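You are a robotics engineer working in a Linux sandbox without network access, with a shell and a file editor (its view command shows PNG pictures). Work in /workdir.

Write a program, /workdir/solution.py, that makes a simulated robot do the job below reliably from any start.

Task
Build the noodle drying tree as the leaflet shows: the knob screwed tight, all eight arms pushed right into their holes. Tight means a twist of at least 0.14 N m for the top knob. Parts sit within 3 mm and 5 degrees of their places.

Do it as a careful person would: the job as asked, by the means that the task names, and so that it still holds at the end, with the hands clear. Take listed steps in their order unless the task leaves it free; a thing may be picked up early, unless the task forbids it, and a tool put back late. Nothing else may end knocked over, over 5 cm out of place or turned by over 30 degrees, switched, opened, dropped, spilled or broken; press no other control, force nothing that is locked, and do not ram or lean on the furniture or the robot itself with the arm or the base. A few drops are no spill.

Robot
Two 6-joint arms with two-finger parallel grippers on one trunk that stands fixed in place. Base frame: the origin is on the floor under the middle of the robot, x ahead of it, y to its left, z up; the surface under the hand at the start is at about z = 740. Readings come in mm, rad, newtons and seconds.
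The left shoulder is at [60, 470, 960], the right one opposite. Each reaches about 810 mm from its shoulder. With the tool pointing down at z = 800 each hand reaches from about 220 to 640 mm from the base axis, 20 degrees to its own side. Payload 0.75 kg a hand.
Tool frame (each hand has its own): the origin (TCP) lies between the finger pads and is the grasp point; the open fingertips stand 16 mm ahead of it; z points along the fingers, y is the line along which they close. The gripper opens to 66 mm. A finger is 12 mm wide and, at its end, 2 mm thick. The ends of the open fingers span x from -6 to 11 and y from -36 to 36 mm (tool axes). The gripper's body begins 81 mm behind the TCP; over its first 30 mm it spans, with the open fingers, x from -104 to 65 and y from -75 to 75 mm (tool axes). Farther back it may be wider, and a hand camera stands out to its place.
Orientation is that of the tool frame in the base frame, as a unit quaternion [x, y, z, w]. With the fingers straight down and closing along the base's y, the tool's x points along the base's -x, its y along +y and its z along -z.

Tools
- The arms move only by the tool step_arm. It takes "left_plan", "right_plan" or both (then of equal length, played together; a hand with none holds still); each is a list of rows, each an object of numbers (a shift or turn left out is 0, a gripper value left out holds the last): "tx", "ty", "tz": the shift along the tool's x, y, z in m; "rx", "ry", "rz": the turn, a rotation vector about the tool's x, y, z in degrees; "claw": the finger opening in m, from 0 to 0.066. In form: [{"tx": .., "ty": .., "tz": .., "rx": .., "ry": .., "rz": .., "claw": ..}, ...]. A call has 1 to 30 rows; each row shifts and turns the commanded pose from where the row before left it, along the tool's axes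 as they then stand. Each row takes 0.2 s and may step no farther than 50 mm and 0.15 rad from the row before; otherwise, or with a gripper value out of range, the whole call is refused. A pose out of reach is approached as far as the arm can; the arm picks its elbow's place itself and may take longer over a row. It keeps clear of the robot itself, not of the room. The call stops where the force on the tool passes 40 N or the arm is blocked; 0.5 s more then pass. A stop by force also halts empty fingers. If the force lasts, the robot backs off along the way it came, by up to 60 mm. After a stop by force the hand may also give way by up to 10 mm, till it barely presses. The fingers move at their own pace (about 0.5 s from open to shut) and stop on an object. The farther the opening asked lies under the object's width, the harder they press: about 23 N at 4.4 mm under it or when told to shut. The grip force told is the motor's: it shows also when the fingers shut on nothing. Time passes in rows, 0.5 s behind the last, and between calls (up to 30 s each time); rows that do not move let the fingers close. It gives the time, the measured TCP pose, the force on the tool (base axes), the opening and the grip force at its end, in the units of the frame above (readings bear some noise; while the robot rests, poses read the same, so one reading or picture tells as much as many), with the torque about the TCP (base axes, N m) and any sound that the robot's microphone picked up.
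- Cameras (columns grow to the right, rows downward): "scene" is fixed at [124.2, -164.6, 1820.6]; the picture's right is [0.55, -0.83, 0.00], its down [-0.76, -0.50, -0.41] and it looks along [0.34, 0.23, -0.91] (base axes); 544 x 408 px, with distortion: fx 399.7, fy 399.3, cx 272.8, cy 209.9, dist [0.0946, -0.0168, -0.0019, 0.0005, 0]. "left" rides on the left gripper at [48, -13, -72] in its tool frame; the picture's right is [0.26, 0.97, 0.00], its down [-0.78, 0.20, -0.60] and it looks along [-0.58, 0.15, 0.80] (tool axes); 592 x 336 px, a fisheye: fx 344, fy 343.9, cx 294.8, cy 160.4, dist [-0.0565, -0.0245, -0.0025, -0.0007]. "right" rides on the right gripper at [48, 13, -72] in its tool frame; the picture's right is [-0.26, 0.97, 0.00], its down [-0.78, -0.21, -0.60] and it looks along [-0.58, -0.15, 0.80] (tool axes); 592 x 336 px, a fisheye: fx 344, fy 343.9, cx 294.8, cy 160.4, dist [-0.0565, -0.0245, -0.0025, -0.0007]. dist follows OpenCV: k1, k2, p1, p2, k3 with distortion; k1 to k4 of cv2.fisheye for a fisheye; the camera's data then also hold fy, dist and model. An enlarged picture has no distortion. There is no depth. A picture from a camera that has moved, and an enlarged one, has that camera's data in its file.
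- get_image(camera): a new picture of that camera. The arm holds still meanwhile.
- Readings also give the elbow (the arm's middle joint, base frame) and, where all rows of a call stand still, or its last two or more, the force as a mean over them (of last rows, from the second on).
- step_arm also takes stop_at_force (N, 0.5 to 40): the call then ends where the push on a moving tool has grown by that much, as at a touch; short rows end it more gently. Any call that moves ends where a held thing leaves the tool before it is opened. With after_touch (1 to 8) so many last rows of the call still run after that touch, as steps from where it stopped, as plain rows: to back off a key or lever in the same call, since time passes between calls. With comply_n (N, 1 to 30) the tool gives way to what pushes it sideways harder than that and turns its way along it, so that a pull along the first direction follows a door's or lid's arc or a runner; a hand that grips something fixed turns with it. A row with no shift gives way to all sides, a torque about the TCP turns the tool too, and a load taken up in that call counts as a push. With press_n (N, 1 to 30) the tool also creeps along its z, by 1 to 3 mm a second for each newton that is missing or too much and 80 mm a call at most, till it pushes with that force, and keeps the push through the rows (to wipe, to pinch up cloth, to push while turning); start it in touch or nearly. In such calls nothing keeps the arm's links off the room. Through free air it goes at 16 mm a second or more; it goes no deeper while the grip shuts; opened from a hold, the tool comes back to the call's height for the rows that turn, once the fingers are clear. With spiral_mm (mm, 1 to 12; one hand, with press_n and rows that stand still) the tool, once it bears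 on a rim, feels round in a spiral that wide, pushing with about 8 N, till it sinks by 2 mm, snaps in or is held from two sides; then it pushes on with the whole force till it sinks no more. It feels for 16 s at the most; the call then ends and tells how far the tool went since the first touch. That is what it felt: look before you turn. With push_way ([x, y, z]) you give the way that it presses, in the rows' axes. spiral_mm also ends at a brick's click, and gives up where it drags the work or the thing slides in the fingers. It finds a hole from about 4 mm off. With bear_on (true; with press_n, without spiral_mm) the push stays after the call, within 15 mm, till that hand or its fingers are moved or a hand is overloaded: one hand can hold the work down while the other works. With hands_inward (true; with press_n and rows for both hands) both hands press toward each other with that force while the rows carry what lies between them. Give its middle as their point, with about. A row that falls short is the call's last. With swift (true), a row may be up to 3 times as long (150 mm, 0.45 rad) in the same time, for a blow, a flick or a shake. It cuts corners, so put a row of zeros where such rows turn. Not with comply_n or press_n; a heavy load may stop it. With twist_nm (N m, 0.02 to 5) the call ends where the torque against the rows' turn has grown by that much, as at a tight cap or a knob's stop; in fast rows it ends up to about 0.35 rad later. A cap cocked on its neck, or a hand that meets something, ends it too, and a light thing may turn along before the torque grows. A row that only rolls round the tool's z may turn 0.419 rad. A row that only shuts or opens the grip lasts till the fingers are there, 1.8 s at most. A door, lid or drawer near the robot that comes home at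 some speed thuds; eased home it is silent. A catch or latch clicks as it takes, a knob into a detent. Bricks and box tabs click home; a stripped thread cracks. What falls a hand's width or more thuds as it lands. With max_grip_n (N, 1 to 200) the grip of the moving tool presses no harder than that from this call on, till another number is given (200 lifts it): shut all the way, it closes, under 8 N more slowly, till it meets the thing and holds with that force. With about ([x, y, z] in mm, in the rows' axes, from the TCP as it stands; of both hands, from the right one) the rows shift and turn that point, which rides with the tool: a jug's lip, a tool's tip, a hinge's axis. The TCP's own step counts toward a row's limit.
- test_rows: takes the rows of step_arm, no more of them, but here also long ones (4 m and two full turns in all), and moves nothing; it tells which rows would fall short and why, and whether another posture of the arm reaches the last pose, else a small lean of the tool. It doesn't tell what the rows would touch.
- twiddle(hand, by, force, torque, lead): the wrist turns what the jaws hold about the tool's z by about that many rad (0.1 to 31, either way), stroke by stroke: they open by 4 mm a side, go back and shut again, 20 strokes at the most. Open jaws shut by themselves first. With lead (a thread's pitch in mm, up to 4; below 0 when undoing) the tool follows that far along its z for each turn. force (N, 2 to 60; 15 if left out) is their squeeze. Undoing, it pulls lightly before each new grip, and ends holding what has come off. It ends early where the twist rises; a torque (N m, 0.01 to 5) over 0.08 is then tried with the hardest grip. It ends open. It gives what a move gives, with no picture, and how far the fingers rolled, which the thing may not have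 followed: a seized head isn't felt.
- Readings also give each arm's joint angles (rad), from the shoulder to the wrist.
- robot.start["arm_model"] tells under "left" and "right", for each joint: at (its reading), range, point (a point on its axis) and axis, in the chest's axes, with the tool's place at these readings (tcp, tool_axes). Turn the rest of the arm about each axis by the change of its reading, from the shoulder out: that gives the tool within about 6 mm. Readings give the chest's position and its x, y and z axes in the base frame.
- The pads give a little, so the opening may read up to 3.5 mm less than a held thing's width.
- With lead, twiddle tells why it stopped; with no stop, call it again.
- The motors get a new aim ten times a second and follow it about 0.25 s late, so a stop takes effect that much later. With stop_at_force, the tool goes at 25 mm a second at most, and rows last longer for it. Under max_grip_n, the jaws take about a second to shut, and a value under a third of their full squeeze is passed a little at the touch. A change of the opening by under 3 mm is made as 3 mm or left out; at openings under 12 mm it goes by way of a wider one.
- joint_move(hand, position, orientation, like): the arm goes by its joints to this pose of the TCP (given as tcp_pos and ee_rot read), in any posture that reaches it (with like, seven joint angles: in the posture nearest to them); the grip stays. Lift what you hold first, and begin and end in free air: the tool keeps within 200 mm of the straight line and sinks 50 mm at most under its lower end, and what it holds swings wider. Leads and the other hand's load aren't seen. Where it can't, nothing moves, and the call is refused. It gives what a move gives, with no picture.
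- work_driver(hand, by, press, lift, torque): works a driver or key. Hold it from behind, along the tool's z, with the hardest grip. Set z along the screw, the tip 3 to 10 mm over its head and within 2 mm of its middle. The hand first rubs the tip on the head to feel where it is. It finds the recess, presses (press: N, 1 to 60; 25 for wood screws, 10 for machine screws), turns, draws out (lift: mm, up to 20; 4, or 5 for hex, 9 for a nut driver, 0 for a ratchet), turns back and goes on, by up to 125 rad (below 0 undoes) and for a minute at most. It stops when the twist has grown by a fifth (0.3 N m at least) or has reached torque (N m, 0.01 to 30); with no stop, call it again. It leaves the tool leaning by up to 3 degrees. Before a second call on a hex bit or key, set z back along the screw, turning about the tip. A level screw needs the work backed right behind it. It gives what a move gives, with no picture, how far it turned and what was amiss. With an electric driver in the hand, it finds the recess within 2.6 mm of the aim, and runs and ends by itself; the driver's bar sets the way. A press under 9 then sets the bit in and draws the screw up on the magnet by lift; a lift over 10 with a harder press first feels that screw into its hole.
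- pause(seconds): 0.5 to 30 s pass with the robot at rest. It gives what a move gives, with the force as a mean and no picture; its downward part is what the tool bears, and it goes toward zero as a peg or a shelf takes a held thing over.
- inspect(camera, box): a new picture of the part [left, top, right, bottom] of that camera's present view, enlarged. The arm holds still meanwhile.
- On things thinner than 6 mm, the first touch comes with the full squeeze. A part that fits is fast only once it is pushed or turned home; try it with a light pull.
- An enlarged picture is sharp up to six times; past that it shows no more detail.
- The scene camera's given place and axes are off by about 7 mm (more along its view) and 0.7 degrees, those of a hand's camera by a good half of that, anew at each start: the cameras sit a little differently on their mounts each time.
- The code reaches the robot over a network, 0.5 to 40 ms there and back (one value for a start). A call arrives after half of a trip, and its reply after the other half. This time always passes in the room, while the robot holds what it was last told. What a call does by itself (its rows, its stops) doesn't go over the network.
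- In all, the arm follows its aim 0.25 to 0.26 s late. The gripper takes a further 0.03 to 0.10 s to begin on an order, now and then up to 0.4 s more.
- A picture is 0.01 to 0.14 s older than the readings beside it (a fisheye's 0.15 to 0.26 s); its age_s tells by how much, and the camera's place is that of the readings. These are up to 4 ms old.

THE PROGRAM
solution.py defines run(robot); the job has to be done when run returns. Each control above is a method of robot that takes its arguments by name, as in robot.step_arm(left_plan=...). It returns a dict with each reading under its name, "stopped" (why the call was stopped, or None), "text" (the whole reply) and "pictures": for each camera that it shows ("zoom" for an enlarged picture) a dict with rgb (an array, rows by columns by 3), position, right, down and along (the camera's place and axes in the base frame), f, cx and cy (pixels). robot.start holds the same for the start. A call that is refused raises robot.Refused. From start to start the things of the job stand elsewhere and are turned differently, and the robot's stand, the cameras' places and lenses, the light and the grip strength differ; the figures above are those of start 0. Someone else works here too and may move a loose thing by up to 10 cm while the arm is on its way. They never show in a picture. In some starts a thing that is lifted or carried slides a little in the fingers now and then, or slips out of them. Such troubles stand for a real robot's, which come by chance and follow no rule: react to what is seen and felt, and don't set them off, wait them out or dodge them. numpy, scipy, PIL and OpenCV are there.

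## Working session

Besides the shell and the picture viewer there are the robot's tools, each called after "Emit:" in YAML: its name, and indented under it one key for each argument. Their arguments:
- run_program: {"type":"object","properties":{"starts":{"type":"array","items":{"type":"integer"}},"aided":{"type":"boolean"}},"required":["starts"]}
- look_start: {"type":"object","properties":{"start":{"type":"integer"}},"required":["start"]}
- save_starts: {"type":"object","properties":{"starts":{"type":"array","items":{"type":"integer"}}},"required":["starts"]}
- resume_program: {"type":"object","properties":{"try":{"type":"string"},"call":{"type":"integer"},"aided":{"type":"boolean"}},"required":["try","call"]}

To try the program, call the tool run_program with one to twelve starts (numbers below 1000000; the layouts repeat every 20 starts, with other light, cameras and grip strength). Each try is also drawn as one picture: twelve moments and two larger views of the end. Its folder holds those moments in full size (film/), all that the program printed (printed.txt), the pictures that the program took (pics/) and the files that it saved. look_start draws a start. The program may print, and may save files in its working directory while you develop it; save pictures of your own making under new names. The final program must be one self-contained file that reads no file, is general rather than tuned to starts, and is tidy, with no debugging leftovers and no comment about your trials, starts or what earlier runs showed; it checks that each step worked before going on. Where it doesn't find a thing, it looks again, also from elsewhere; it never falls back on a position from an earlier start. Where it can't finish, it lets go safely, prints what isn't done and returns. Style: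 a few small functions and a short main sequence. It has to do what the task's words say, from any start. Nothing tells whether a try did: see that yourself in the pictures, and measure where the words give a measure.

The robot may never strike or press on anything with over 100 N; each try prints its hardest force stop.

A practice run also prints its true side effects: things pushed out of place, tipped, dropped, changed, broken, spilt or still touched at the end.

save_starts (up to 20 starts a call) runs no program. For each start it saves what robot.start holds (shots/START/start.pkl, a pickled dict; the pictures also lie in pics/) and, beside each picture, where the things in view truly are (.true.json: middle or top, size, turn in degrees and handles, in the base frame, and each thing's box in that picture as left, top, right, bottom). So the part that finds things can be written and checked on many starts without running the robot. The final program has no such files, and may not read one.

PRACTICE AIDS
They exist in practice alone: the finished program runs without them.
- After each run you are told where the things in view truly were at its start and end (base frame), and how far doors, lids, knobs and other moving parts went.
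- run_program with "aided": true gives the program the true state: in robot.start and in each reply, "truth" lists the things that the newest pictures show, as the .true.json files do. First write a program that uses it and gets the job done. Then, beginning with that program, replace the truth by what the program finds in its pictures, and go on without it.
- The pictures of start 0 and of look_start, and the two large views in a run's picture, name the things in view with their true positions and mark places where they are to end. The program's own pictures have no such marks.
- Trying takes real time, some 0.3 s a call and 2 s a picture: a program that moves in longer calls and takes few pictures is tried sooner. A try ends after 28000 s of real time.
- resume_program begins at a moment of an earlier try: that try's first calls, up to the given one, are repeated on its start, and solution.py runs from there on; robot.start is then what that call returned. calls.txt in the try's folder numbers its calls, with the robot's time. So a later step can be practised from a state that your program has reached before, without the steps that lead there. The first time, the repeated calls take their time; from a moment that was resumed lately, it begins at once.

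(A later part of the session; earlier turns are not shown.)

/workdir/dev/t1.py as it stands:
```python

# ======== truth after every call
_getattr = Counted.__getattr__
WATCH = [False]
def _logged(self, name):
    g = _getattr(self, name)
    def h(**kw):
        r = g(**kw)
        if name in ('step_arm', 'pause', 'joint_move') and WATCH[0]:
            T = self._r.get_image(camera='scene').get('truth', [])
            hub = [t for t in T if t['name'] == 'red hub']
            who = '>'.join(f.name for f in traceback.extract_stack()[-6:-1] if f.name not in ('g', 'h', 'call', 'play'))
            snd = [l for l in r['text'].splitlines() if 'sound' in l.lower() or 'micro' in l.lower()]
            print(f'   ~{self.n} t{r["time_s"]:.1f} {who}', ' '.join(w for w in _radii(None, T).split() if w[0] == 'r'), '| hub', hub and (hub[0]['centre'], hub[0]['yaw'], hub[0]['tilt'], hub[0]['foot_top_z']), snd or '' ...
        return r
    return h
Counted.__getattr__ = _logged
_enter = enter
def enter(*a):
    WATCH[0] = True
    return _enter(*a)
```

```bash
cd /workdir; cat src/30_vision* src/55_search* src/57_survey*
```

```text
# ---------------------------------------------------------------- pictures

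RED, GREEN, BLUE = range(3)
LAB_WEIGHTS = np.float32([1, 1.5, 1.5])
# Bevels and glare shift whole edges, so an outline is placed no better than this, however many points it has.
EDGE_BIAS = 0.1


class Lens:
    def __init__(self, picture):
        self.size = np.array(picture['rgb'].shape[1::-1])
        self.f = np.array([picture['f'], picture.get('fy', picture['f'])])
        self.c = np.array([picture['cx'], picture['cy']])
        self.model, self.dist = picture.get('model'), picture.get('dist')
        axes = np.column_stack([picture['right'], picture['down'], picture['along']])
        self.told = pose(picture['position'], Rotation.from_matrix(axes).as_matrix())

    def pixels(self, points):
        """Where points given in the camera's frame show."""
        x = points[..., :2] / np.maximum(points[..., 2:], 1e-3)
        r2, k = np.sum(x * x, -1, keepdims=True) + 1e-12, self.dist
        if self.model == 'fisheye':
            t = np.minimum(np.arctan(np.sqrt(r2)), 1.25)
            x = x * t * np.polyval([k[3], k[2], k[1], k[0], 1], t * t) / np.sqrt(r2)
        return x * self.f + self.c

    def shows(self, pixels, margin=3):
        return np.all((pixels > margin) & (pixels < self.size - 1 - margin), -1)

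    def window(self, points):
        """The box to enlarge for a look at points given in the camera's frame."""
        pixels = self.pixels(points)
        low, high = pixels.min(0), pixels.max(0)
        half = max((high - low).max() / 2, self.size[0] / 12)
        middle = np.clip((low + high) / 2, 12, self.size - 12)
        return [int(v) for v in np.r_[np.maximum(middle - half, 0), np.minimum(middle + half, self.size)]]


class View(Lens):
    """A picture; T is the best guess of its camera's pose, screens are the robot's parts in it."""

    def __init__(self, picture, T=None, screens=()):
        super().__init__(picture)
        self.picture, self.screens = picture, list(screens)
        self.T = self.told if T is None else T

    @cached_property
    def lab(self):
        lab = cv2.cvtColor(self.picture['rgb'].astype(np.float32) / 255, cv2.COLOR_RGB2Lab)
        return cv2.GaussianBlur(lab * LAB_WEIGHTS, (0, 0), 0.8)

    def shrunk(self, factor, hidden=()):
        """A coarser copy, with the shapes at the hidden poses (base frame) as further screens."""
        size = np.round(self.size / (factor if factor > 1.2 else 1)).astype(int)
        f, c = self.f * size / self.size, (self.c + 0.5) * size / self.size - 0.5
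        rgb = cv2.resize(self.picture['rgb'], size, interpolation=cv2.INTER_AREA)
        return View(dict(self.picture, rgb=rgb, f=f[0], fy=f[1], cx=c[0], cy=c[1]), self.T,
                    self.screens + [(shape, inv(self.T) @ T) for shape, T in hidden])

    def pixels_of(self, points):
        return self.pixels(apply(inv(self.T), points))

    @cached_property
    def clear(self):
        """1 where no screen blocks the view, else 0."""
        clear = np.pad(np.ones(self.size[::-1] - 4, np.float32), 2)
        for shape, M in self.screens:
            for solid in shape.solids:
                points = apply(M, solid.skin)
                pixels = self.pixels(points[points[:, 2] > 15])
                if len(pixels):
                    cv2.fillConvexPoly(clear, cv2.convexHull(np.int32(pixels)), 0)
        return clear

    def outline(self, shape, M, others=(), step=4.0):
        """The visible edge points of a shape at M (camera frame), their pixels and normals."""
        eye = inv(M)[:3, 3]
        points, ways = shape.outline(eye, step * max(norm(eye), 70) / self.f[0])
        seen = apply(M, points)
        keep = (seen[:, 2] > 15) & self.shows(self.pixels(seen))
        for other, N in [(shape, M), *others, *(self.screens if shape.solids else ())]:
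            if other.solids and keep.any():
                N = inv(N)
                for solid in other.solids:
                    keep[keep] = ~solid.hides(N[:3, 3], apply(N, seen[keep]))
        pixels = self.pixels(seen[keep])
        along = unit(self.pixels(seen[keep] + 0.1 * ways[keep] @ M[:3, :3].T) - pixels + 1e-9)
        return points[keep], pixels, along[:, ::-1] * [1, -1]

    def edges_near(self, pixels, normals, reach):
        """The four strongest edges across each outline point: their offsets and how sure they are."""
        steps = np.arange(-np.ceil(reach) - 2, np.ceil(reach) + 3)
        line = pixels[:, None] + normals[:, None] * steps[:, None]
        along = normals[:, None, ::-1] * [1, -1]
        profile = sum(cv2.remap(self.lab, np.float32(line + side * along), None, cv2.INTER_LINEAR,
                                borderMode=cv2.BORDER_REPLICATE) for side in (-1.5, 0, 1.5)) / 3
        slope = norm(profile[:, 2:] - profile[:, :-2]) / 2
        a, b, c = slope[:, :-2], slope[:, 1:-1], slope[:, 2:]
        peaks = np.where((b >= a) & (b > c), b, 0)
        offsets = steps[2:-2] + np.clip(0.5 * (a - c) / np.minimum(a - 2 * b + c, -1e-6), -0.5, 0.5)
        best = np.argsort(-peaks, 1)[:, :4]
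        peaks = np.take_along_axis(peaks, best, 1)
        sure = peaks ** 2 / (peaks ** 2 + 1.2 ** 2) * np.sqrt(peaks / (peaks[:, :1] + 1e-6))
        return np.take_along_axis(offsets, best, 1), sure


class Plan:
    """Views laid flat on the level z and averaged: the colours, and the edges by their direction."""

    def __init__(self, views, low, high, z, grain, hidden=()):
        x, y = np.meshgrid(np.arange(low[0], high[0], grain), np.arange(low[1], high[1], grain))
        self.grain, self.points = grain, np.stack([x, y, z + 0 * x], -1)
        self.colours, self.edges, self.cover = 0, 0, 0
        for view in views:
            view = view.shrunk(grain * view.f[0] / norm(self.points.mean((0, 1)) - view.T[:3, 3]), hidden)
            seen = apply(inv(view.T), self.points)
            pixels = np.float32(view.pixels(seen))
            lab = cv2.remap(view.lab, pixels, None, cv2.INTER_LINEAR)
            clear = cv2.erode(cv2.remap(view.clear, pixels, None, cv2.INTER_NEAREST), None) * (seen[..., 2] > 0.5 * norm(seen))
            weight = np.float32(clear * (view.T[2, 3] - z) ** 2 / norm(seen) ** 3 * 400)
            gx, gy = (cv2.Sobel(lab, cv2.CV_32F, *d) / 8 for d in ((1, 0), (0, 1)))
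            xx, xy, yy = ((a * b).sum(2) for a, b in ((gx, gx), (gx, gy), (gy, gy)))
            sure, angle = weight * (xx + yy) / (xx + yy + 6), 0.5 * np.arctan2(2 * xy, xx - yy)
            self.edges += np.array([sure * np.cos(angle - np.float32(k * np.pi / 12)) ** 12 for k in range(12)])
            self.colours += lab * weight[..., None]
            self.cover += weight
        self.colours /= self.cover[..., None] + 1e-6
        self.edges = np.array([cv2.GaussianBlur(edges / (self.cover + 0.1), (0, 0), 0.8) for edges in self.edges])

    def tint(self, more, less):
        """How much more there is of one colour channel than of another."""
        rgb = cv2.cvtColor(self.colours / LAB_WEIGHTS, cv2.COLOR_Lab2RGB) + 0.02
        return np.log(rgb[..., more] / rgb[..., less]).clip(max=1)

    def rises(self, values):
        """For 24 directions: how surely the values rise that way."""
        gx, gy = (cv2.Sobel(values, cv2.CV_32F, *d) / 8 for d in ((1, 0), (0, 1)))
        scale = cv2.erode(np.float32(self.cover > 0.05), None) / np.sqrt(gx ** 2 + gy ** 2 + 0.03 ** 2)
        return np.array([scale * (gx * np.cos(a) + gy * np.sin(a)) for a in np.arange(24) * np.pi / 12])

    def scores(self, edges, points, ways):
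        """For each place, how well the edges bear out an outline that is set down there."""
        steps = np.round(points[:, :2] / self.grain).astype(int)
        kinds = np.round(bearing(ways.T) / np.pi * 12 + 6).astype(int) % len(edges)
        rim, (rows, columns) = np.abs(steps).max(), self.cover.shape
        edges = np.pad(edges, [(0, 0), (rim, rim), (rim, rim)])
        return sum(edges[k, v:v + rows, u:u + columns] for k, (u, v) in zip(kinds, steps + rim)) / len(points)


def fit(pairs, model, spread, reaches, x=None):
    """Fit parameters x, each known beforehand to its spread, so that outlines lie on edges.

    pairs holds (view, shape), and model(x) gives each shape's pose in its view's frame.
    Returns x and, for each pair, the share of its outline that found an edge and the outline's length.
    """
    spread = np.asarray(spread, float)
    x = np.zeros(len(spread)) if x is None else np.array(x, float)
    found, count = np.zeros(len(pairs)), np.zeros(len(pairs))
    for reach in reaches:
        poses, seen = model(x), []
        for i, (view, shape) in enumerate(pairs):
            others = [(s, N) for k, ((v, s), N) in enumerate(zip(pairs, poses)) if v is view and k != i and shape.solids]
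            points, pixels, normals = view.outline(shape, poses[i], others)
            if len(points):
                seen.append((i, points, pixels, normals, *view.edges_near(pixels, normals, reach)))
        if not seen:
            break
        offsets, sure = (np.vstack([s[k] for s in seen]) for k in (4, 5))
        slopes = []
        for step in np.diag(spread) * 1e-4:
            moved = model(x + step) if step.max() > 1e-9 else poses
            slopes.append(np.concatenate([
                np.zeros(len(points)) if np.array_equal(moved[i], poses[i])
                else np.sum((pairs[i][0].pixels(apply(moved[i], points)) - pixels) * normals, 1) * 1e4
                for i, points, pixels, normals, _, _ in seen]))
        J, start = np.transpose(slopes), x
        owner = np.concatenate([np.full(len(s[1]), s[0]) for s in seen])
        count = np.bincount(owner, minlength=len(pairs))
        bias = (count * [(EDGE_BIAS * view.f[0] / max(norm(M[:3, 3]), 70)) ** 2 for (view, _), M in zip(pairs, poses)])[owner, None]
        for width in reach * np.array([0.6, 0.5, 0.4, 0.35, 0.3, 0.3]):
            miss = offsets - (J @ ((x - start) / spread))[:, None]
            likely = sure * np.exp(-0.5 * (miss / width) ** 2)
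            weight = likely / (likely.sum(1, keepdims=True) + 0.15) / (2 * width ** 2 + bias)
            x = x + spread * np.linalg.solve((J.T * weight.sum(1)) @ J + np.eye(len(x)),
                                             J.T @ (weight * miss).sum(1) - x / spread)
        found = np.bincount(owner, likely.max(1), len(pairs)) / np.maximum(count, 1)
    return x, found, count



# ---------------------------------------------------------------- looking for things

FLIP = pose(R=turn([np.pi, 0, 0]))
LYING = turn([0, np.pi / 2, 0])
KIT = {'post': 1, 'red hub': 1, 'dark hub': 1, 'long sleeve': 1, 'washer': 1, 'short sleeve': 1, 'knob': 1, 'dowel': 8}
SLABS = 'parts board', 'dowel board', 'base'
REDNESS = {'red hub': (0.55, 2), 'dark hub': (0.1, 0.55), 'knob': (0.15, 0.6), 'washer': (-0.1, 0.5)}


def spot_slab(views, kind, low, high, yaws):
    """The pose of a board or the base, found by its being bluer or redder than the table on all four sides."""
    width, depth, height = np.ptp(SHAPES[kind].solids[0].corners, axis=0)
    plan = Plan(views, low, high, TABLE + height, 6)
    tint = plan.tint(RED, GREEN) if kind == 'base' else plan.tint(BLUE, RED)
    edges, options = plan.rises(tint.clip(np.median(tint[plan.cover > 0.05]))), []
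    sides = [Shape([line]).outline(UP, 6) for line in frame(width, depth, 0).lines]
    for R in map(yawed, yaws):
        scores = np.prod([plan.scores(edges, points @ R.T, ways @ R.T).clip(0) + 0.05 for points, ways in sides], 0)
        options.append((scores.max(), R, plan.points.reshape(-1, 3)[scores.argmax()]))
    _, R, (x, y, _) = max(options, key=lambda option: option[0])
    return pose([x, y, TABLE + half_length(kind)], R)


def ways_to_rest(kind):
    """A part's axes at rest, the height of what it rests on, and the yaws in degrees that differ from above."""
    if kind in ('post', 'dowel'):
        return [(LYING, height, range(0, 180, 3)) for height in (4, 18)]
    return [(np.eye(3), 4, range(0, 90, 15) if 'hub' in kind else [0])] + [(LYING, 4, range(0, 180, 12))] * (kind != 'washer')


def from_above(shape, R):
    eye = 400 * R[2]
    points, ways = shape.outline(eye, 3)
    seen = ~np.any([solid.hides(eye, points) for solid in shape.solids], 0)
    return points[seen] @ R.T, ways[seen] @ R.T


def guesses(shop, views, kind, centre, radius):
    """Poses at which a part's outline shows all round from above, and its colour too."""
    known = [(t.shape, t.T) for t in shop.things if 'board' not in t.kind]
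    for R, height, yaws in ways_to_rest(kind):
        points, ways = from_above(SHAPES[kind], R)
        z, rim = TABLE + height - (SHAPES[kind].corners @ R[2]).min(), radius + norm(points).max()
        plan = Plan(views, centre - rim, centre + rim, z + np.median(points[:, 2]), 2.5, known)
        (least, most), redness = REDNESS.get(kind, (0.0, 0.6)), cv2.blur(plan.tint(RED, GREEN), (5, 5))
        possible = (redness > least) & (redness < most) & (shop.room_at(plan.points, []) > 0)
        for point in shop.ruled_out.get(kind, []):
            possible &= level_span(plan.points, point) > 15
        sides = [np.cos(bearing((points / np.ptp(points, axis=0).clip(1)).T) - k * np.pi / 2) > 0.7 for k in range(4)]
        scores = possible * np.array([np.prod([plan.scores(plan.edges, points[s] @ Y.T, ways[s] @ Y.T) for s in sides], 0)
                                      for Y in map(yawed, np.radians(yaws))])
        for _ in range(3):
            k, row, column = np.unravel_index(scores.argmax(), scores.shape)
            if scores.max() > 0.1 ** 4:
                yield pose([*plan.points[row, column, :2], z], yawed(yaws[k] * DEG) @ R)
            scores[:, norm(plan.points - plan.points[row, column]) < 25] = 0


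def best_views(views, point):
    def merit(view):
        pixel = view.pixels_of(point)
        return (view.shows(pixel, 20) and view.clear[int(pixel[1]), int(pixel[0])]) / norm(point - view.T[:3, 3])
    return [view for view in sorted(views, key=merit, reverse=True)[:6] if merit(view)]


def agreement(shop, views, thing, play, reach=6.0):
    """Fit one thing to the views. Enlarged ones show more than their cameras' places are known to, so these may sway."""
    views = [copy(view) for view in views]
    return shop.refine(views, {thing: play}, [view for view in views if view.model is None and len(views) > 1], reach)[thing]


def likeliest(shop, views, part, poses, play, reach=6.0):
    """Fit a part from the one of these poses that the views bear out best. Returns how well they do."""
    options = []
    for part.T in poses:
        options.append((shop.refine(views, {part: play}, reach=reach)[part], part.T))
    share, part.T = max(options, key=lambda option: option[0])
    return share


def best_fit(shop, views, kind, poses, least):
    """A part at the one of these poses that the views bear out best, or None."""
    options = [(least, None)]
    for T in poses:
        part, near = Thing(kind, T, sure=False), best_views(views, T[:3, 3])
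        if len(near) > 1:
            options.append((agreement(shop, near, part, spread(4, [6, 6, 15])), part))
    return max(options, key=lambda option: option[0])[1]


def spot(shop, views, kind, poses, least):
    """Add the part that is at one of these poses, if any is. The knob's and the post's ends take a second look."""
    part = best_fit(shop, views, kind, poses, least)
    if part and kind == 'knob':
        axes = [np.eye(3), FLIP[:3, :3]] + [yawed(k * np.pi / 5) @ LYING for k in range(10)]
        part = best_fit(shop, views, kind, [pose(part.at, R) for R in axes], 0)
    if part and kind == 'post':
        part = best_fit(shop, views, kind, [backed(part.T, s) @ end for s in range(-48, 49, 8) for end in (np.eye(4), FLIP)], 0)
    if part:
        part.level_out(np.pi if kind == 'knob' else 4 * DEG)
        shop.things.append(part)
    return part


def confirm(shop, views, thing, least=0.33, reach=6.0):
    """Refine the pose of a thing that lies still, if the views show it there."""
    T = thing.T
    if agreement(shop, views, thing, spread([4, 4, 0.8], [0.7, 0.7, 5]), reach) < least:
        thing.T = T
        return False
    thing.level_out(np.pi if thing.kind == 'knob' else 4 * DEG)
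    return True


def sweep(shop, centre):
    """Views of the table all round a point."""
    arm, views = shop.nearest_first(centre)[0], []
    shop.park(shop.partner(arm))
    for shift in (-130, -130), (100, -130), (200, 0), (100, 130), (-130, 130), (-50, 0):
        with suppress(Trouble):
            shop.watch(arm, [np.r_[centre[:2] + shift, TABLE]], 0, 65, 380, shop.things)
            views.append(shop.look(arm))
    return views


def follow_up(shop, views, slab):
    """Find a board or the base again after it has been moved. Returns whether the views show it."""
    T = slab.T
    slab.T = spot_slab(views, slab.kind, slab.at - 260, slab.at + 260, bearing(T[:3, 0]) + np.arange(-44, 45, 2) * DEG)
    found = confirm(shop, views, slab)
    slab.T = slab.T if found else T
    return found


def take_stock(shop, views, centre):
    """Check the loose things that the views show, then look in them for the parts that are missing.

    A part that shows neither at its old place nor elsewhere is left to a closer look.
    """
    doubted = []
    for thing in shop.loose():
        near = best_views(views, thing.at)
        if len(near) < 2 or confirm(shop, near, thing):
            continue
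        if thing.kind in SLABS:
            follow_up(shop, views, thing)
        else:
            shop.things.remove(thing)
            doubted.append(thing)
    for kind, count in KIT.items():
        for _ in range(count - len(shop.all(kind))):
            spot(shop, views, kind, guesses(shop, views, kind, centre, 270), 0.35)
    for part in doubted:
        if len(shop.all(part.kind)) < KIT[part.kind] and all(norm(part.at - other.at) > 15 for other in shop.things):
            shop.things.append(part)


def locate_base(shop):
    """Look at the base, and search for it if it is not there."""
    base = shop['base']
    arm = min(shop.nearest_first(base.at), key=lambda arm: shop.load(arm) is not None)
    shop.park(shop.partner(arm))
    shop.watch(arm, [base.at], 0, 55, 330, shop.things)
    if not confirm(shop, [shop.look(arm, base.corners)], base, 0.5, 10) and not follow_up(shop, sweep(shop, base.at), base):
        raise Trouble('the base is not seen')


def locate(shop, part):
    """Look closely at a loose part, from three sides if need be. Returns the part as it lies there, or None."""
    arm, views = shop.nearest_first(part.at)[0], []
    shop.park(shop.partner(arm))
    for azimuth, dip in (0, 60), (45, 45), (-45, 45):
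        with suppress(Trouble):
            shop.watch(arm, [part.at], azimuth, dip, 190 + part.shape.solids[0].radius, [part], views)
            views.append(shop.look(arm, np.vstack([part.corners, around(part.at, 55)])))
            if part.sure and confirm(shop, views, part, 0.4):
                return part
    if len(views) < 2 and part.sure:
        raise Trouble(f'no good look at the {part.kind}')
    shop.things.remove(part)
    seen = spot(shop, views, part.kind, [part.T, *guesses(shop, views, part.kind, part.at, 30)], 0.3)
    if seen:
        seen.sure = True
    elif part.sure:
        shop.last_seen = [part.at]
    else:
        shop.ruled_out.setdefault(part.kind, []).append(part.at)
    return seen


def find(shop, kind):
    """A loose part of that kind: one that is known, else one near the last place, else one anywhere on the table."""
    def known():
        parts = sorted((part for part in shop.loose() if part.kind == kind), key=lambda part: (part.attempts // 2, not part.sure, -part.at[1]))
        return locate(shop, parts[0]) if parts else None

    if part := known():
        return part
    near = shop.table_edge + 150
    for centre in shop.last_seen + [(near, 0), (near, 320), (near, -320), (near + 220, 320), (near + 180, 0)]:
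        centre = np.r_[centre[:2], TABLE]
        views = sweep(shop, centre)
        for _ in range(2):
            take_stock(shop, views, centre)
            if part := known():
                return part
    raise Hopeless(f'found no {kind} on the table')


# ---------------------------------------------------------------- the survey

# The left arm's views for the calibration; the right arm's are their mirror images. Per view: the point
# looked at, the azimuth from the shoulder's bearing, the dip, the distance and the roll (mm and degrees).
SCAN = ((450, 150, 40, 70, 450, 0), (450, 300, 20, 80, 350, 0), (600, 300, 20, 60, 400, 0), (450, 300, -20, 40, 450, -90),
        (500, 0, 0, 40, 450, -90), (500, 0, 40, 40, 450, -90), (450, 150, 40, 40, 400, 45), (450, 150, -40, 105, 300, 90))
# Rounds of the calibration, from coarse to fine: how far the pictures are shrunk, and the reaches in pixels.
ROUNDS = [[(12, (6, 5, 4, 3)), (8, (5, 4, 3))], [(8, (6, 4, 3)), (5, (5, 4))], [(3, (6, 4, 3)), (2, (4, 3)), (1, (4, 3, 2))]]
ROBOT_PLATE = box((-200, 205), (-650, 650), (740, 835))
LEAFLET = Shape(solids=[Solid([(x, y, z) for x, z in ((0, 740), (155, 1010), (400, 740), (400, 1010)) for y in (-620, 0)])])


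def scan(shop, arm):
    shop.park(shop.partner(arm))
    for x, y, aside, dip, distance, roll in SCAN:
        point = np.array([x, arm.sign * y, TABLE])
        heading = bearing(point - arm.shoulder) + arm.sign * aside * DEG
        shop.travel(arm, arm.viewing(point, heading, dip * DEG, distance, arm.sign * roll * DEG))
        yield shop.look(arm)


def calibrate(shop, views, things, stages):
    """Fit the joints' offsets, the mounts of shoulders and cameras, and the things' places to the views.

    Returns the share of the outlines that found an edge.
    """
    arms, stood = (shop.left, shop.right), [thing.T for thing in things]
    spreads = np.r_[np.tile(np.r_[np.full(6, 2 * DEG), spread(4, 0.3), spread(1.5, 0.25)], 2), np.tile([50, 50, 0.3], len(things))]
    x = np.zeros(len(spreads))
    x[:36] = np.ravel([np.r_[a.offset, gap_to(a.told_camera, a.camera), gap_to(pose(a.shoulder), a.mount)] for a in arms])

    def model(x):
        for arm, (offset, camera, mount) in zip(arms, x[:36].reshape(2, 3, 6)):
            arm.offset, arm.camera, arm.mount = offset, nudged(arm.told_camera, camera), nudged(pose(arm.shoulder), mount)
        poses, seen = [slid(T, dx) for T, dx in zip(stood, x[36:].reshape(-1, 3))], []
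        for view in views:
            tool = inv(view.arm.camera)
            room = tool @ inv(view.arm.forward(view.angles + view.arm.offset))
            seen += [room @ T for T in poses] + [tool @ pose([0, side * view.gap / 2, 0]) for side in FINGER_EDGES]
        return seen

    shapes = [thing.shape for thing in things] + list(FINGER_EDGES.values())
    for factor, reaches in stages:
        coarse = [view.shrunk(factor) for view in views]
        x, found, count = fit([(view, shape) for view in coarse for shape in shapes], model, spreads, reaches, x)
        model(x)
        views = [placed(view) for view in views]
    for thing, T, dx in zip(things, stood, x[36:].reshape(-1, 3)):
        thing.T = slid(T, dx)
    return np.average(found, weights=count + 1e-6)


def table_edge(views, base):
    plan = Plan(views, (130, -400), (base.at[0] - 110, 400), TABLE, 4)
    return plan.points[0, np.argmax(plan.edges[0].mean(0) * plan.rises(plan.tint(RED, GREEN))[0].mean(0)), 0]


def survey(shop):
    """Calibrate the arms on the boards and the base, then find the parts."""
    shop.things = []
    shop.keep_out = [(box((150, 1100), (-600, 750), (740, 870)) + box((600, 1100), (-600, 750), (870, 1020)), np.eye(4))]
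    left, right = list(scan(shop, shop.left)), list(scan(shop, shop.right))
    slant, square = np.arange(-30, 31, 3) * DEG, np.arange(0, 90, 3) * DEG
    for stages in ROUNDS:
        shop.things = [Thing(kind, spot_slab(views, kind, (200, y0), (800, y1), yaws)) for kind, views, y0, y1, yaws in (
            ('parts board', left, -50, 650, slant), ('dowel board', right, -600, 100, slant), ('base', left + right, -300, 300, square))]
        found = calibrate(shop, left + right, shop.things, stages)
    if found < 0.5:
        raise Trouble('the calibration does not fit the pictures')
    shop.table_edge, rack = table_edge(left + right, shop['base']), shop['dowel board'].T
    shop.keep_out = [(ROBOT_PLATE, np.eye(4)), (LEAFLET, pose([rack[0, 3] + 120, 0, 0]))]
    shop.things += [Thing('dowel', rack @ pose([0, y, 18.5], LYING)) for y in np.arange(-122.5, 123, 35)]
    shop.things += [Thing('post', shop['parts board'].T @ pose([3, 115, 21], LYING))]
    centre = shop['parts board'].at + [45, 0, 0]
    take_stock(shop, left + right + sweep(shop, centre), centre)
    return True
```

```bash
cd /workdir; cat dev/build.sh dev/res.sh dev/z1.py; echo ------; cat dev/hooks.py dev/guard.py; echo -----; cat dev/r1.py; echo ----; cat dev/dry.py; grep -l "t1.py" dev/*; ls /tmp/sur*.pkl
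```

```text
#!/bin/bash
# no argument: the final program; else with hooks and an experiment file
cd /workdir
if [ -z "$1" ]; then cat src/*.py > solution.py; else cat src/*.py dev/hooks.py "$@" dev/guard.py > solution.py; fi
python3 -m py_compile solution.py && rm -rf __pycache__ && wc -l solution.py
#!/bin/bash
# dev/res.sh RUN CHECKPOINT [STOP_AFTER]: builds the dev program resuming there and prints the call number
cd /workdir
if [ -z "$1" ]; then echo "" > /tmp/res.py; else
case $2 in c*) C="'$2'";; *) C=$2;; esac
printf "\nRESUME = ('$1', $C)\nSTOP_AFTER = ${3:-99}\n" > /tmp/res.py
grep -h "CHECKPOINT $2 " runs/$1/log.txt; fi
dev/build.sh dev/z1.py /tmp/res.py

# ======== logging of a whole run
def _now(shop): return f'[{shop.robot.n} t{shop.left.readings["time_s"]:.0f} c{time.process_time():.0f}]'
def _truth(shop, kinds, near=None):
    out = ''
    for t in shop.robot.last_truth or []:
        k = NAMES.get(t['name'], t['name'])
        if k in kinds and (near is None or k != 'dowel' or norm(np.array(t['centre']) - near) < 30):
            out += f" | TRUE {k} {t['centre']} y{t['yaw']} t{t['tilt']} {t['foot_top_z']}"
    return out
def _wrap(name, before=None, after=None):
    f = globals()[name]
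    def g(*a, **k):
        if before: before(*a, **k)
        r = f(*a, **k)
        if after: after(r, *a, **k)
        return r
    globals()[name] = g
_wrap('take', lambda shop, arm, part, grip, op: print(_now(shop), f'take {part.kind} {arm.side} lean {np.degrees(np.arccos(-grip[2,2])):.0f} h {grip[2,3]:.0f} open {op:.0f} at {part.at}'),
      lambda r, shop, arm, part, grip, op: print(f'     gap {arm.gap} miss {gs(gap_to(part.place, inv(grip)))}'))
_wrap('locate', None, lambda r, shop, part: print(_now(shop), 'locate', part.kind, ps(r.T) if r else None, _truth(shop, [part.kind], part.at)))
_wrap('locate_base', None, lambda r, shop: print(_now(shop), 'base', ps(shop['base'].T), _truth(shop, ['base'])))
_wrap('work_spot', None, lambda r, shop: print('     spot', r[0], [t.kind for t in r[1]]))
_wrap('sweep', lambda shop, c: print(_now(shop), 'sweep', c))
_wrap('put_down', lambda shop, arm, part, seats: print(_now(shop), 'put down', part.kind))
_wrap('screw_down', None, lambda r, shop, arm, knob: print('     screwed', arm.reading('moment'), arm.T[:3, 3]))
def _radii(shop, T=None):
    T = T or shop.robot._r.get_image(camera='scene').get('truth', []); g = {t['name']: np.array(t['centre']) for t in T}; out = []
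    for t in T:
        c = np.array(t['centre']); hub = 'dark hub' if c[2] < 915 else 'red hub'
        if t['name'] == 'dowel arm' and 860 < c[2] < 975 and hub in g:
            d = c - g[hub]; out.append((hub[0], round(bearing(d) / DEG), round(float(norm(d[:2])) - 82, 1)))
    return ' '.join(f'{h}{a}:{r}' for h, a, r in sorted(out))
def _true_dowel(shop, part, seat):
    T = shop.robot.last_truth or []; hub = [t for t in T if t['name'] == seat.anchor.kind]
    ds = [t for t in T if t['name'] == 'dowel arm' and norm(np.array(t['centre']) - part.at) < 25]
    if not hub or not ds: return ''
    d = np.array(ds[0]['centre']) - hub[0]['centre']
    return f"TRUE h {norm(d[:2]) - 82:.1f} dz {d[2]} hub {hub[0]['centre']} y{hub[0]['yaw']} dowel y{ds[0]['yaw']} t{ds[0]['tilt']}"
def _tilt(shop): return f'tilt {np.degrees(shop["post"].axis[:2])}'
_wrap('height_seen', None, lambda r, shop, part, seat, view: print(_now(shop), f'  height {r:.1f} off {(inv(seat.T) @ part.T)[:2, 3]} {_tilt(shop)}', _true_dowel(shop, part, seat)))
_wrap('is_seated', None, lambda r, shop, part, seat: print(_now(shop), 'seated', part.kind, r, (inv(seat.T) @ part.T)[:3, 3],
      _true_dowel(shop, part, seat) + ' ALL ' + (_radii(shop) if AIDED[0] else '') if part.kind == 'dowel' else _truth(shop, [part.kind, 'post'], part.at)))
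_measure = measure
def measure(shop, views, part, *a, **k):
    caller = traceback.extract_stack()[-2].name
    if caller == 'see_in_hub': dump((shop, views, part, shop.robot.last_truth), f'sea_{shop.robot.n}.pkl')
    return _measure(shop, views, part, *a, **k)
AIDED = [False]
_wrap('recover', lambda shop, *a: print('     at', '>'.join(f.name for f in traceback.extract_tb(sys.exc_info()[2])[1:] if f.name != 'g')))
import sys
_refine = Workshop.refine
def refine(shop, views, loose, shaky=(), reach=6.0):
    before = {t: t.T for t in loose}
    r = _refine(shop, views, loose, shaky, reach)
    caller = [f.name for f in traceback.extract_stack() if f.name not in ('g', 'refine', 'agreement')]
    if caller[-2:] == ['measure'] * 2: caller.pop()
    if caller[-1] == 'measure' or caller[-2] in ('take', 'locate', 'locate_base', 'regrip'):
        ts = list(loose); ts = [ts[0]] + ts[1:][-1:] if len(ts) < 3 or ts[-1].kind not in PLAY or isinstance(ts[-1].carrier, Arm) else [ts[0], ts[-1]]
        print('       fit', caller[-2], ' | '.join(f'{t.kind} {r[t]:.2f} d {gs(gap_to(before[t], t.T))}' for t in ts))
        dbg(shop, views, list(loose), '_' + caller[-2])
    return r
Workshop.refine = refine
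_persist = persist
RESUME = None
def persist(shop, step, *seat, **k):
    shop.step_no = getattr(shop, 'step_no', 0) + 1
    if shop.step_no <= getattr(shop, 'skip', 0): return True
    def counted(shop, *seat):
        shop.sub_no = getattr(shop, 'sub_no', 0) + 1
        shop.step_no -= 1; shop.n_calls = shop.robot.n; dump(shop, f'cp_c{shop.robot.n}.pkl'); shop.step_no += 1
        return step(shop, *seat)
    r = _persist(shop, counted, *seat, **k)
    if step is survey: print('survey', [(t.kind, t.at.round().tolist()) for t in shop.things if t.kind != 'dowel'], 'edge', shop.table_edge)
    checkpoint(shop, shop.step_no)
    if shop.step_no >= STOP_AFTER: raise Hopeless('enough')
    return r
STOP_AFTER = 99
_Workshop_init = Workshop.__init__
def _init(self, robot):
    if RESUME:
        old = resume(robot, *RESUME); self.__dict__ = old.__dict__; self.skip, self.step_no = old.step_no, 0
        for t in self.things: t.attempts = getattr(t, 'attempts', 0)
    else: _Workshop_init(self, Counted(robot))
    SHOP[:] = [self]; AIDED[0] = 'truth' in robot.start or bool(RESUME)
Workshop.__init__ = _init
_spot = spot
def spot(shop, views, kind, poses, least):
    if traceback.extract_stack()[-2].name == 'locate':
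        poses = list(poses); dump((shop, views, kind, poses), f'loc_{shop.robot.n}.pkl')
    return _spot(shop, views, kind, poses, least)
_follow = Arm.follow
def follow(arm, path, learn=0.0):
    q0 = arm.q
    try: _follow(arm, path, learn)
    finally:
        names = [f.name for f in traceback.extract_stack() if f.name not in ('g', 'follow')]
        g = gap_to(arm.forward(path[-1]), arm.T)
        with open('leads.pkl', 'ab') as f: pickle.dump(dict(n=arm.robot.n, side=arm.side, names=names[-3:], q0=q0 - arm.offset, path=np.array(path) - arm.offset, command=arm.command, q=arm.q - arm.offset, learn=learn, load=SHOP[0].load(arm) is not None), f)
        with open('moves.txt', 'a') as f:
            print(arm.robot.n, arm.side[0], '>'.join(names[-3:]), f'len {norm(gap_to(arm.forward(q0), arm.forward(path[-1]))[:3]):.1f} miss {g[:3].round(1)} {norm(g[3:]) / DEG:.1f} dq {((arm.q - path[-1]) / DEG).round(2)} F {arm.reading("ft_force")} gap {arm.gap}', file=f)
Arm.follow = follow
_set_gap = Arm.set_gap
def set_gap(arm, gap):
    T = arm.T; _set_gap(arm, gap)
    with open('moves.txt', 'a') as f: print(arm.robot.n, arm.side[0], f'set_gap {gap:.0f} -> {arm.gap} moved {gap_to(T, arm.T)[:3].round(1)} F {arm.reading("ft_force")}', file=f)
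Arm.set_gap = set_gap
_roll = Arm.roll
def roll(arm, to, step=0.4, **o):
    T = arm.T; r = _roll(arm, to, step, **o)
    with open('moves.txt', 'a') as f: print(arm.robot.n, arm.side[0], f'roll {to:.2f} -> {arm.q[5]:.2f} {r} moved {gap_to(T, arm.T)[:3].round(1)} F {arm.reading("ft_force")} M {arm.reading("moment")}', file=f)
    return r
Arm.roll = roll
_look = Workshop.look
def look(shop, arm, points=None):
    v = _look(shop, arm, points); os.makedirs('views', exist_ok=True)
    dump(dict(side=arm.side, angles=v.angles, gap=v.gap, beside=v.beside, position=list(v.picture['position']), f=v.picture['f'],
              things=[(t.kind, t.T) for t in shop.things]), f'views/{shop.robot.n:04d}.pkl')
    return v
Workshop.look = look
import builtins
def print(*a, file=None, **k):
    if file: return builtins.print(*a, file=file, **k)
    with open('log.txt', 'a') as f: builtins.print(*a, file=f, **k)
    if str(a[0]).startswith('Stopped'): builtins.print(*a)
------

# ======== development hooks (never part of the final program)
import pickle, time, os, traceback
np.set_printoptions(precision=2, suppress=True, linewidth=170)
NAMES = {'weighted tree base': 'base', 'square post': 'post', 'thick washer': 'washer', 'top knob': 'knob', 'dowel arm': 'dowel'}
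class Counted:
    def __init__(self, robot, n=0):
        self._r, self.n, self.start, self.Refused, self.last_truth = robot, n, robot.start, robot.Refused, robot.start.get('truth')
    def __getattr__(self, name):
        f = getattr(self._r, name)
        def g(**kw):
            self.n += 1
            r = f(**kw)
            if r.get('truth'): self.last_truth = r['truth']
            return r
        return g
SHOP = []
View.__getstate__ = lambda v: {k: x for k, x in v.__dict__.items() if k not in ('lab', 'clear')}
class _P(pickle.Pickler):
    def persistent_id(self, o):
        if isinstance(o, Counted): return 'robot'
        if isinstance(o, type) and o.__name__ in globals() and globals()[o.__name__] is o and o.__name__ in ('Workshop','Arm','Thing','View','Lens','Shape','Solid','Job','Seat'): return 'cls:' + o.__name__
        for k, v in SHAPES.items():
            if o is v: return 'shape:' + k
        if o is FOREARM_SHAPE: return 'g:FOREARM_SHAPE'
        for k in (1,-1):
            if o is FINGERS[k]: return 'e:FINGERS[%d]'%k
        for k in PALM:
            if o is PALM[k]: return 'e:PALM[%r]'%k
class _U(pickle.Unpickler):
    def persistent_load(self, pid):
        if pid == 'robot': return self.robot
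        a, b = pid.split(':')
        return SHAPES[b] if a == 'shape' else eval(b) if a=='e' else globals()[b]
def dump(obj, name):
    with open(name, 'wb') as f: _P(f).dump(obj)
def load(name, robot=None):
    with open(name, 'rb') as f:
        u = _U(f); u.robot = robot; return u.load()
def checkpoint(shop, name):
    shop.n_calls = shop.robot.n
    dump(shop, f'cp_{name}.pkl'); print(f'CHECKPOINT {name} at call {shop.robot.n} t={shop.left.readings["time_s"]:.0f} cpu={time.process_time():.0f}')
def resume(robot, run, name):
    robot = Counted(robot); shop = load(f'/workdir/runs/{run}/cp_{name}.pkl', robot); robot.n = shop.n_calls; SHOP[:] = [shop]
    return shop
def true_things(truth):
    out = []
    for t in truth:
        n = NAMES.get(t['name'], t['name']); a = np.radians(t['yaw']); c = np.array(t['centre'], float)
        if n not in SHAPES: continue
        if n == 'dowel': c[2] = 762.5; out.append(Thing(n, pose(c, yawed(a) @ turn([0, np.pi / 2, 0]))))
        elif n == 'post':
            out.append(Thing(n, pose(c, yawed(a + np.pi / 2) @ turn([0, np.pi / 2, 0]))))
            out.append(Thing('parts board', pose(c + yawed(a + np.pi / 2) @ [-3, -115, -21], yawed(a + np.pi / 2))))
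        else:
            if n == 'washer': c[2] = t['foot_top_z'][0] + 4.5
            out.append(Thing(n, pose(c, yawed(a))))
    D = np.array([t.at for t in out if t.kind == 'dowel'])
    if len(D) > 1:
        d = D[D[:, 1].argmax()] - D[D[:, 1].argmin()]
        out.append(Thing('dowel board', pose([*D.mean(0)[:2], 744], yawed(bearing(d) - np.pi / 2))))
    return out
def show_truth(shop, *kinds, look=True):
    T = shop.robot.get_image(camera='scene').get('truth', []) if look else shop.robot.last_truth or []
    for t in T:
        if NAMES.get(t['name'], t['name']) in kinds: print('   TRUTH', t['name'], t['centre'], 'yaw', t['yaw'], 'tilt', t['tilt'], t['foot_top_z'])
def draw(view, things, scale=1, color=(0, 255, 0)):
    im = cv2.resize(view.picture['rgb'][:, :, ::-1].copy(), None, fx=scale, fy=scale, interpolation=cv2.INTER_CUBIC)
    items = [(t.shape, inv(view.T) @ t.T) if isinstance(t, Thing) else t for t in things]
    for s, M in items:
        for u in (view.outline(s, M, [i for i in items if i[0] is not s or i[1] is not M], 6.0 / scale)[1] + 0.5) * scale - 0.5:
            cv2.circle(im, tuple((u * 16).round().astype(int)), 10, color, -1, cv2.LINE_AA, 4)
    return im
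def dbg(shop, views, things, tag=''):
    os.makedirs('dbg', exist_ok=True)
    for k, v in enumerate(views): cv2.imwrite(f'dbg/{shop.robot.n:04d}_{k}{tag}.jpg', draw(v, things), [1, 90])
def ps(T): return f'{T[:3,3]} z{T[:3,2]} yaw {np.degrees(bearing(T[:3,0])):.1f}'
def gs(g): return f'{g[:3]} {np.degrees(g[3:])}'
_run = run
def run(robot):
    try: _run(robot)
    except Exception:
        if SHOP: checkpoint(SHOP[0], 'crash')
        raise
-----
# helpers for looking at a finished run
exec(open('/workdir/dev/lib.py').read())
from PIL import Image
def cp(run, name):
    shop = load(f'/workdir/runs/{run}/cp_{name}.pkl'); SHOP[:] = [shop]; return shop
def pictures(run):
    calls = [int(l.split()[0]) for l in open(f'/workdir/runs/{run}/calls.txt') if l.split()[-1] in ('inspect', 'get_image')]
    files = sorted((f for f in glob.glob(f'/workdir/runs/{run}/pics/*.json') if 'true' not in f and not os.path.basename(f).startswith('000')), key=lambda f: int(os.path.basename(f).split('_')[0]))
    return dict(zip(calls[-len(files):], files))
def view(run, n, shop):
    f = pictures(run)[n]; pic = json.load(open(f)); pic['rgb'] = np.array(Image.open(f[:-4] + 'png').convert('RGB')); v = View(pic)
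    meta = f'/workdir/runs/{run}/views/{n:04d}.pkl'
    if os.path.exists(meta):
        m = load(meta); v.arm = getattr(shop, m['side']); v.angles, v.gap, v.beside = m['angles'], m['gap'], m['beside']; v.then = m['things']
    else:
        L = []
        with open(f'/workdir/runs/{run}/leads.pkl', 'rb') as fh:
            try:
                while True: L.append(pickle.load(fh))
            except EOFError: pass
        last = [l for l in L if l['n'] < n][-1]; a = v.arm = getattr(shop, last['side'])
        v.angles = min(a.postures(a.mount @ pose(-a.shoulder) @ v.told @ inv(a.told_camera)), key=lambda q: norm(q - last['q'])); v.gap = 25; v.beside = []
    v.poses = {t: t.T @ inv(t.place) for t in shop.things}
    return placed(v)
def pmap(f, items):
    import multiprocessing as mp
    cv2.setNumThreads(1)
    with mp.Pool(2) as p:
        for r in p.imap(f, items): print(r, flush=True)
def up(im, k=1): return cv2.resize(np.ascontiguousarray(im.transpose(1,0,2)[::-1,::-1]),None,fx=k,fy=k,interpolation=cv2.INTER_CUBIC)
def planim(P): return up((cv2.cvtColor(P.colours/LAB_WEIGHTS,cv2.COLOR_Lab2BGR)*255).astype(np.uint8))
def grey(m): return up(np.repeat(np.uint8(np.clip(m,0,1)*255)[...,None],3,2))
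----
# kinematic dry run of the build on the surveyed layouts
import os; os.environ['OPENBLAS_NUM_THREADS']='1'
exec(open('/workdir/dev/t1.py').read())
LOG=[]; V=int(os.environ.get('V',0))
def log(s):
    LOG.append(s)
    if V: sys.stdout.write(s+'\n')
Arm.q=property(lambda a:a._q); Arm.gap=property(lambda a:a._gap)
def _follow(a,path,learn=1.0):
    shop=SHOP[0]; shop.moves+=1; shop.rows+=len(path)
    if len(path)>0 and shop.check:
        room=Room(shop,a,[t for t in shop.things if level_span(t.at,a.forward(path[-1])[:3,3])<80 and abs(t.at[2]-a.forward(path[-1])[2,3])<80 and t.kind in KIT or level_span(t.at,a.T[:3,3])<80 and abs(t.at[2]-a.T[2,3])<80 and t.kind in KIT])
        c=min(room.clearance(q,a.gap) for q in list(path[::3])+[path[-1]])
        if c<0.5: log(f'!clear {a.side} {c:.1f} in {[f.name for f in traceback.extract_stack()[-5:-1]]}')
    a._q=path[-1]
Arm.follow=_follow
def _swing(a,q): a._q=q; SHOP[0].swings+=1
Arm.swing=_swing; Arm.relax=lambda a:None
def _roll(a,to,step=0.4,**o):
    a._q=np.r_[a._q[:5],to]; a.command=a._q
    if o: SHOP[0].strokes+=1; return SHOP[0].strokes>6
Arm.roll=_roll
def _gap(a,g):
    if g==0:
        t=min((t for t in SHOP[0].things if t.kind in KIT),key=lambda t:t.shape.distance(apply(inv(t.T),[a.T[:3,3]+5*a.T[:3,2]])))
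        g=WIDTHS[t.kind]-1.5
    a._gap=min(g,66)
Arm.set_gap=_gap
Arm.reading=lambda a,n:np.array([0,0,0.3])
class FV: model=None
def tighten(arm,knob): return True
def likeliest(shop,views,part,poses,play,reach=6): part.T=poses[1 if part.kind=='dowel' else -1 if part.kind=='knob' and not part.carrier.kind=='x' and SHOP[0].strokes==0 else 0]; return 1
def _look(shop,arm,points=None):
    v=FV(); v.arm=arm; v.T=v.told=arm.T@arm.camera; shop.looks+=1
    if points is not None: Lens(arm.picture).window(apply(inv(v.T),points))
    return v
Workshop.look=_look
Workshop.refine=lambda shop,views,loose,shaky=(),reach=6.0:{t:1.0 for t in loose}
def spot(shop,views,kind,poses,least):
    t=Thing(kind,poses[0]); shop.things.append(t); return t
def guesses(*a): return []
def survey(shop): return True
_take,_put,_hand,_ws=take,put_down,hand_over,work_spot
def take(shop,arm,part,grip,opening):
    log(f'take {part.kind} {arm.side} lean {np.degrees(np.arccos(-grip[2,2])):.0f} h {grip[2,3]:.0f} open {opening} cpu {time.process_time():.0f}'); shop.takes.append(arm.side[0]+part.kind[:2]); return _take(shop,arm,part,grip,opening)
def work_spot(shop):
    r=_ws(shop); s=r[0]+shop['base'].at; log(f'spot {shop["base"].at} -> {s} L {level_span(s,shop.left.shoulder):.0f} R {level_span(s,shop.right.shoulder):.0f} {[t.kind for t in r[1]]}'); return r
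_rec=recover
def recover(shop,*a):
    tb=traceback.extract_tb(sys.exc_info()[2]); log('!  at '+'>'.join(f.name for f in tb[1:]))
    if os.environ.get('STOP'): raise Hopeless('stop')
    _rec(shop,*a)
_see=see_in_hub
def see_in_hub(shop,arm,dowel,seat):
    _see(shop,arm,dowel,seat); dowel.seen=getattr(dowel,'seen',0)+1
    if dowel.seen==2 and os.environ.get('REPAIR'): dowel.T=backed(dowel.T,-4)
def one(n):
    global print
    LOG.clear(); t0=time.process_time()
    shop=load(f'/tmp/sur{n}.pkl')[0]; SHOP[:]=[shop]
    shop.moves=shop.rows=shop.looks=shop.swings=shop.strokes=0; shop.check=True; shop.takes=[]
    for a in shop.left,shop.right: a._q=a.rest.copy(); a._gap=66.
    for t in shop.things: t.entered=False; t.attempts=0
    D=np.mean([t.at for t in shop.all('dowel')],0)-shop['base'].at; th=load(f'/tmp/sur{n}.pkl')[5]; D-=np.mean([t.at for t in th if t.kind=='dowel'],0)-[t.at for t in th if t.kind=='base'][0]
    if norm(D)>8: LOG.append(f'!dowels off {D}')
    if n==17: shop['washer'].T=lifted(shop['washer'].T,7.7)
    if os.environ.get('PRE'): exec(os.environ['PRE'])
    _print=print; print=lambda *a,**k: (LOG.append('!'+str(a[0])), V and _print(*a,**k))
    try:
        for step in build(shop): log('done '+step)
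        clear_hands(shop)
    except Exception as e:
        LOG.append('!!'+(repr(e) if isinstance(e,Hopeless) else traceback.format_exc()))
    print=_print
    dump(shop,f'/tmp/dry{n}.pkl')
    import collections
    bad=collections.Counter(l for l in LOG if l[0]=='!')
    return f'{n}: cpu {time.process_time()-t0:.0f} moves {shop.moves} looks {shop.looks} swings {shop.swings} {" ".join(shop.takes)} last: {[l for l in LOG if l[:4]=="done"][-1:]}\n   '+[l for l in LOG+['spot'] if l[:4]=='spot'][0]+''.join(f'\n   {c}x {l}' for l,c in bad.items())
if __name__=='__main__': pmap(one,[int(a) for a in sys.argv[1:]] or range(20))
dev/dry.py
dev/t4.py
dev/t5.py
dev/t6.py
/tmp/sur0.pkl
/tmp/sur1.pkl
/tmp/sur10.pkl
/tmp/sur11.pkl
/tmp/sur12.pkl
/tmp/sur13.pkl
/tmp/sur14.pkl
/tmp/sur15.pkl
/tmp/sur16.pkl
/tmp/sur17.pkl
/tmp/sur18.pkl
/tmp/sur19.pkl
/tmp/sur2.pkl
/tmp/sur3.pkl
/tmp/sur4.pkl
/tmp/sur5.pkl
/tmp/sur6.pkl
/tmp/sur7.pkl
/tmp/sur8.pkl
/tmp/sur9.pkl
```

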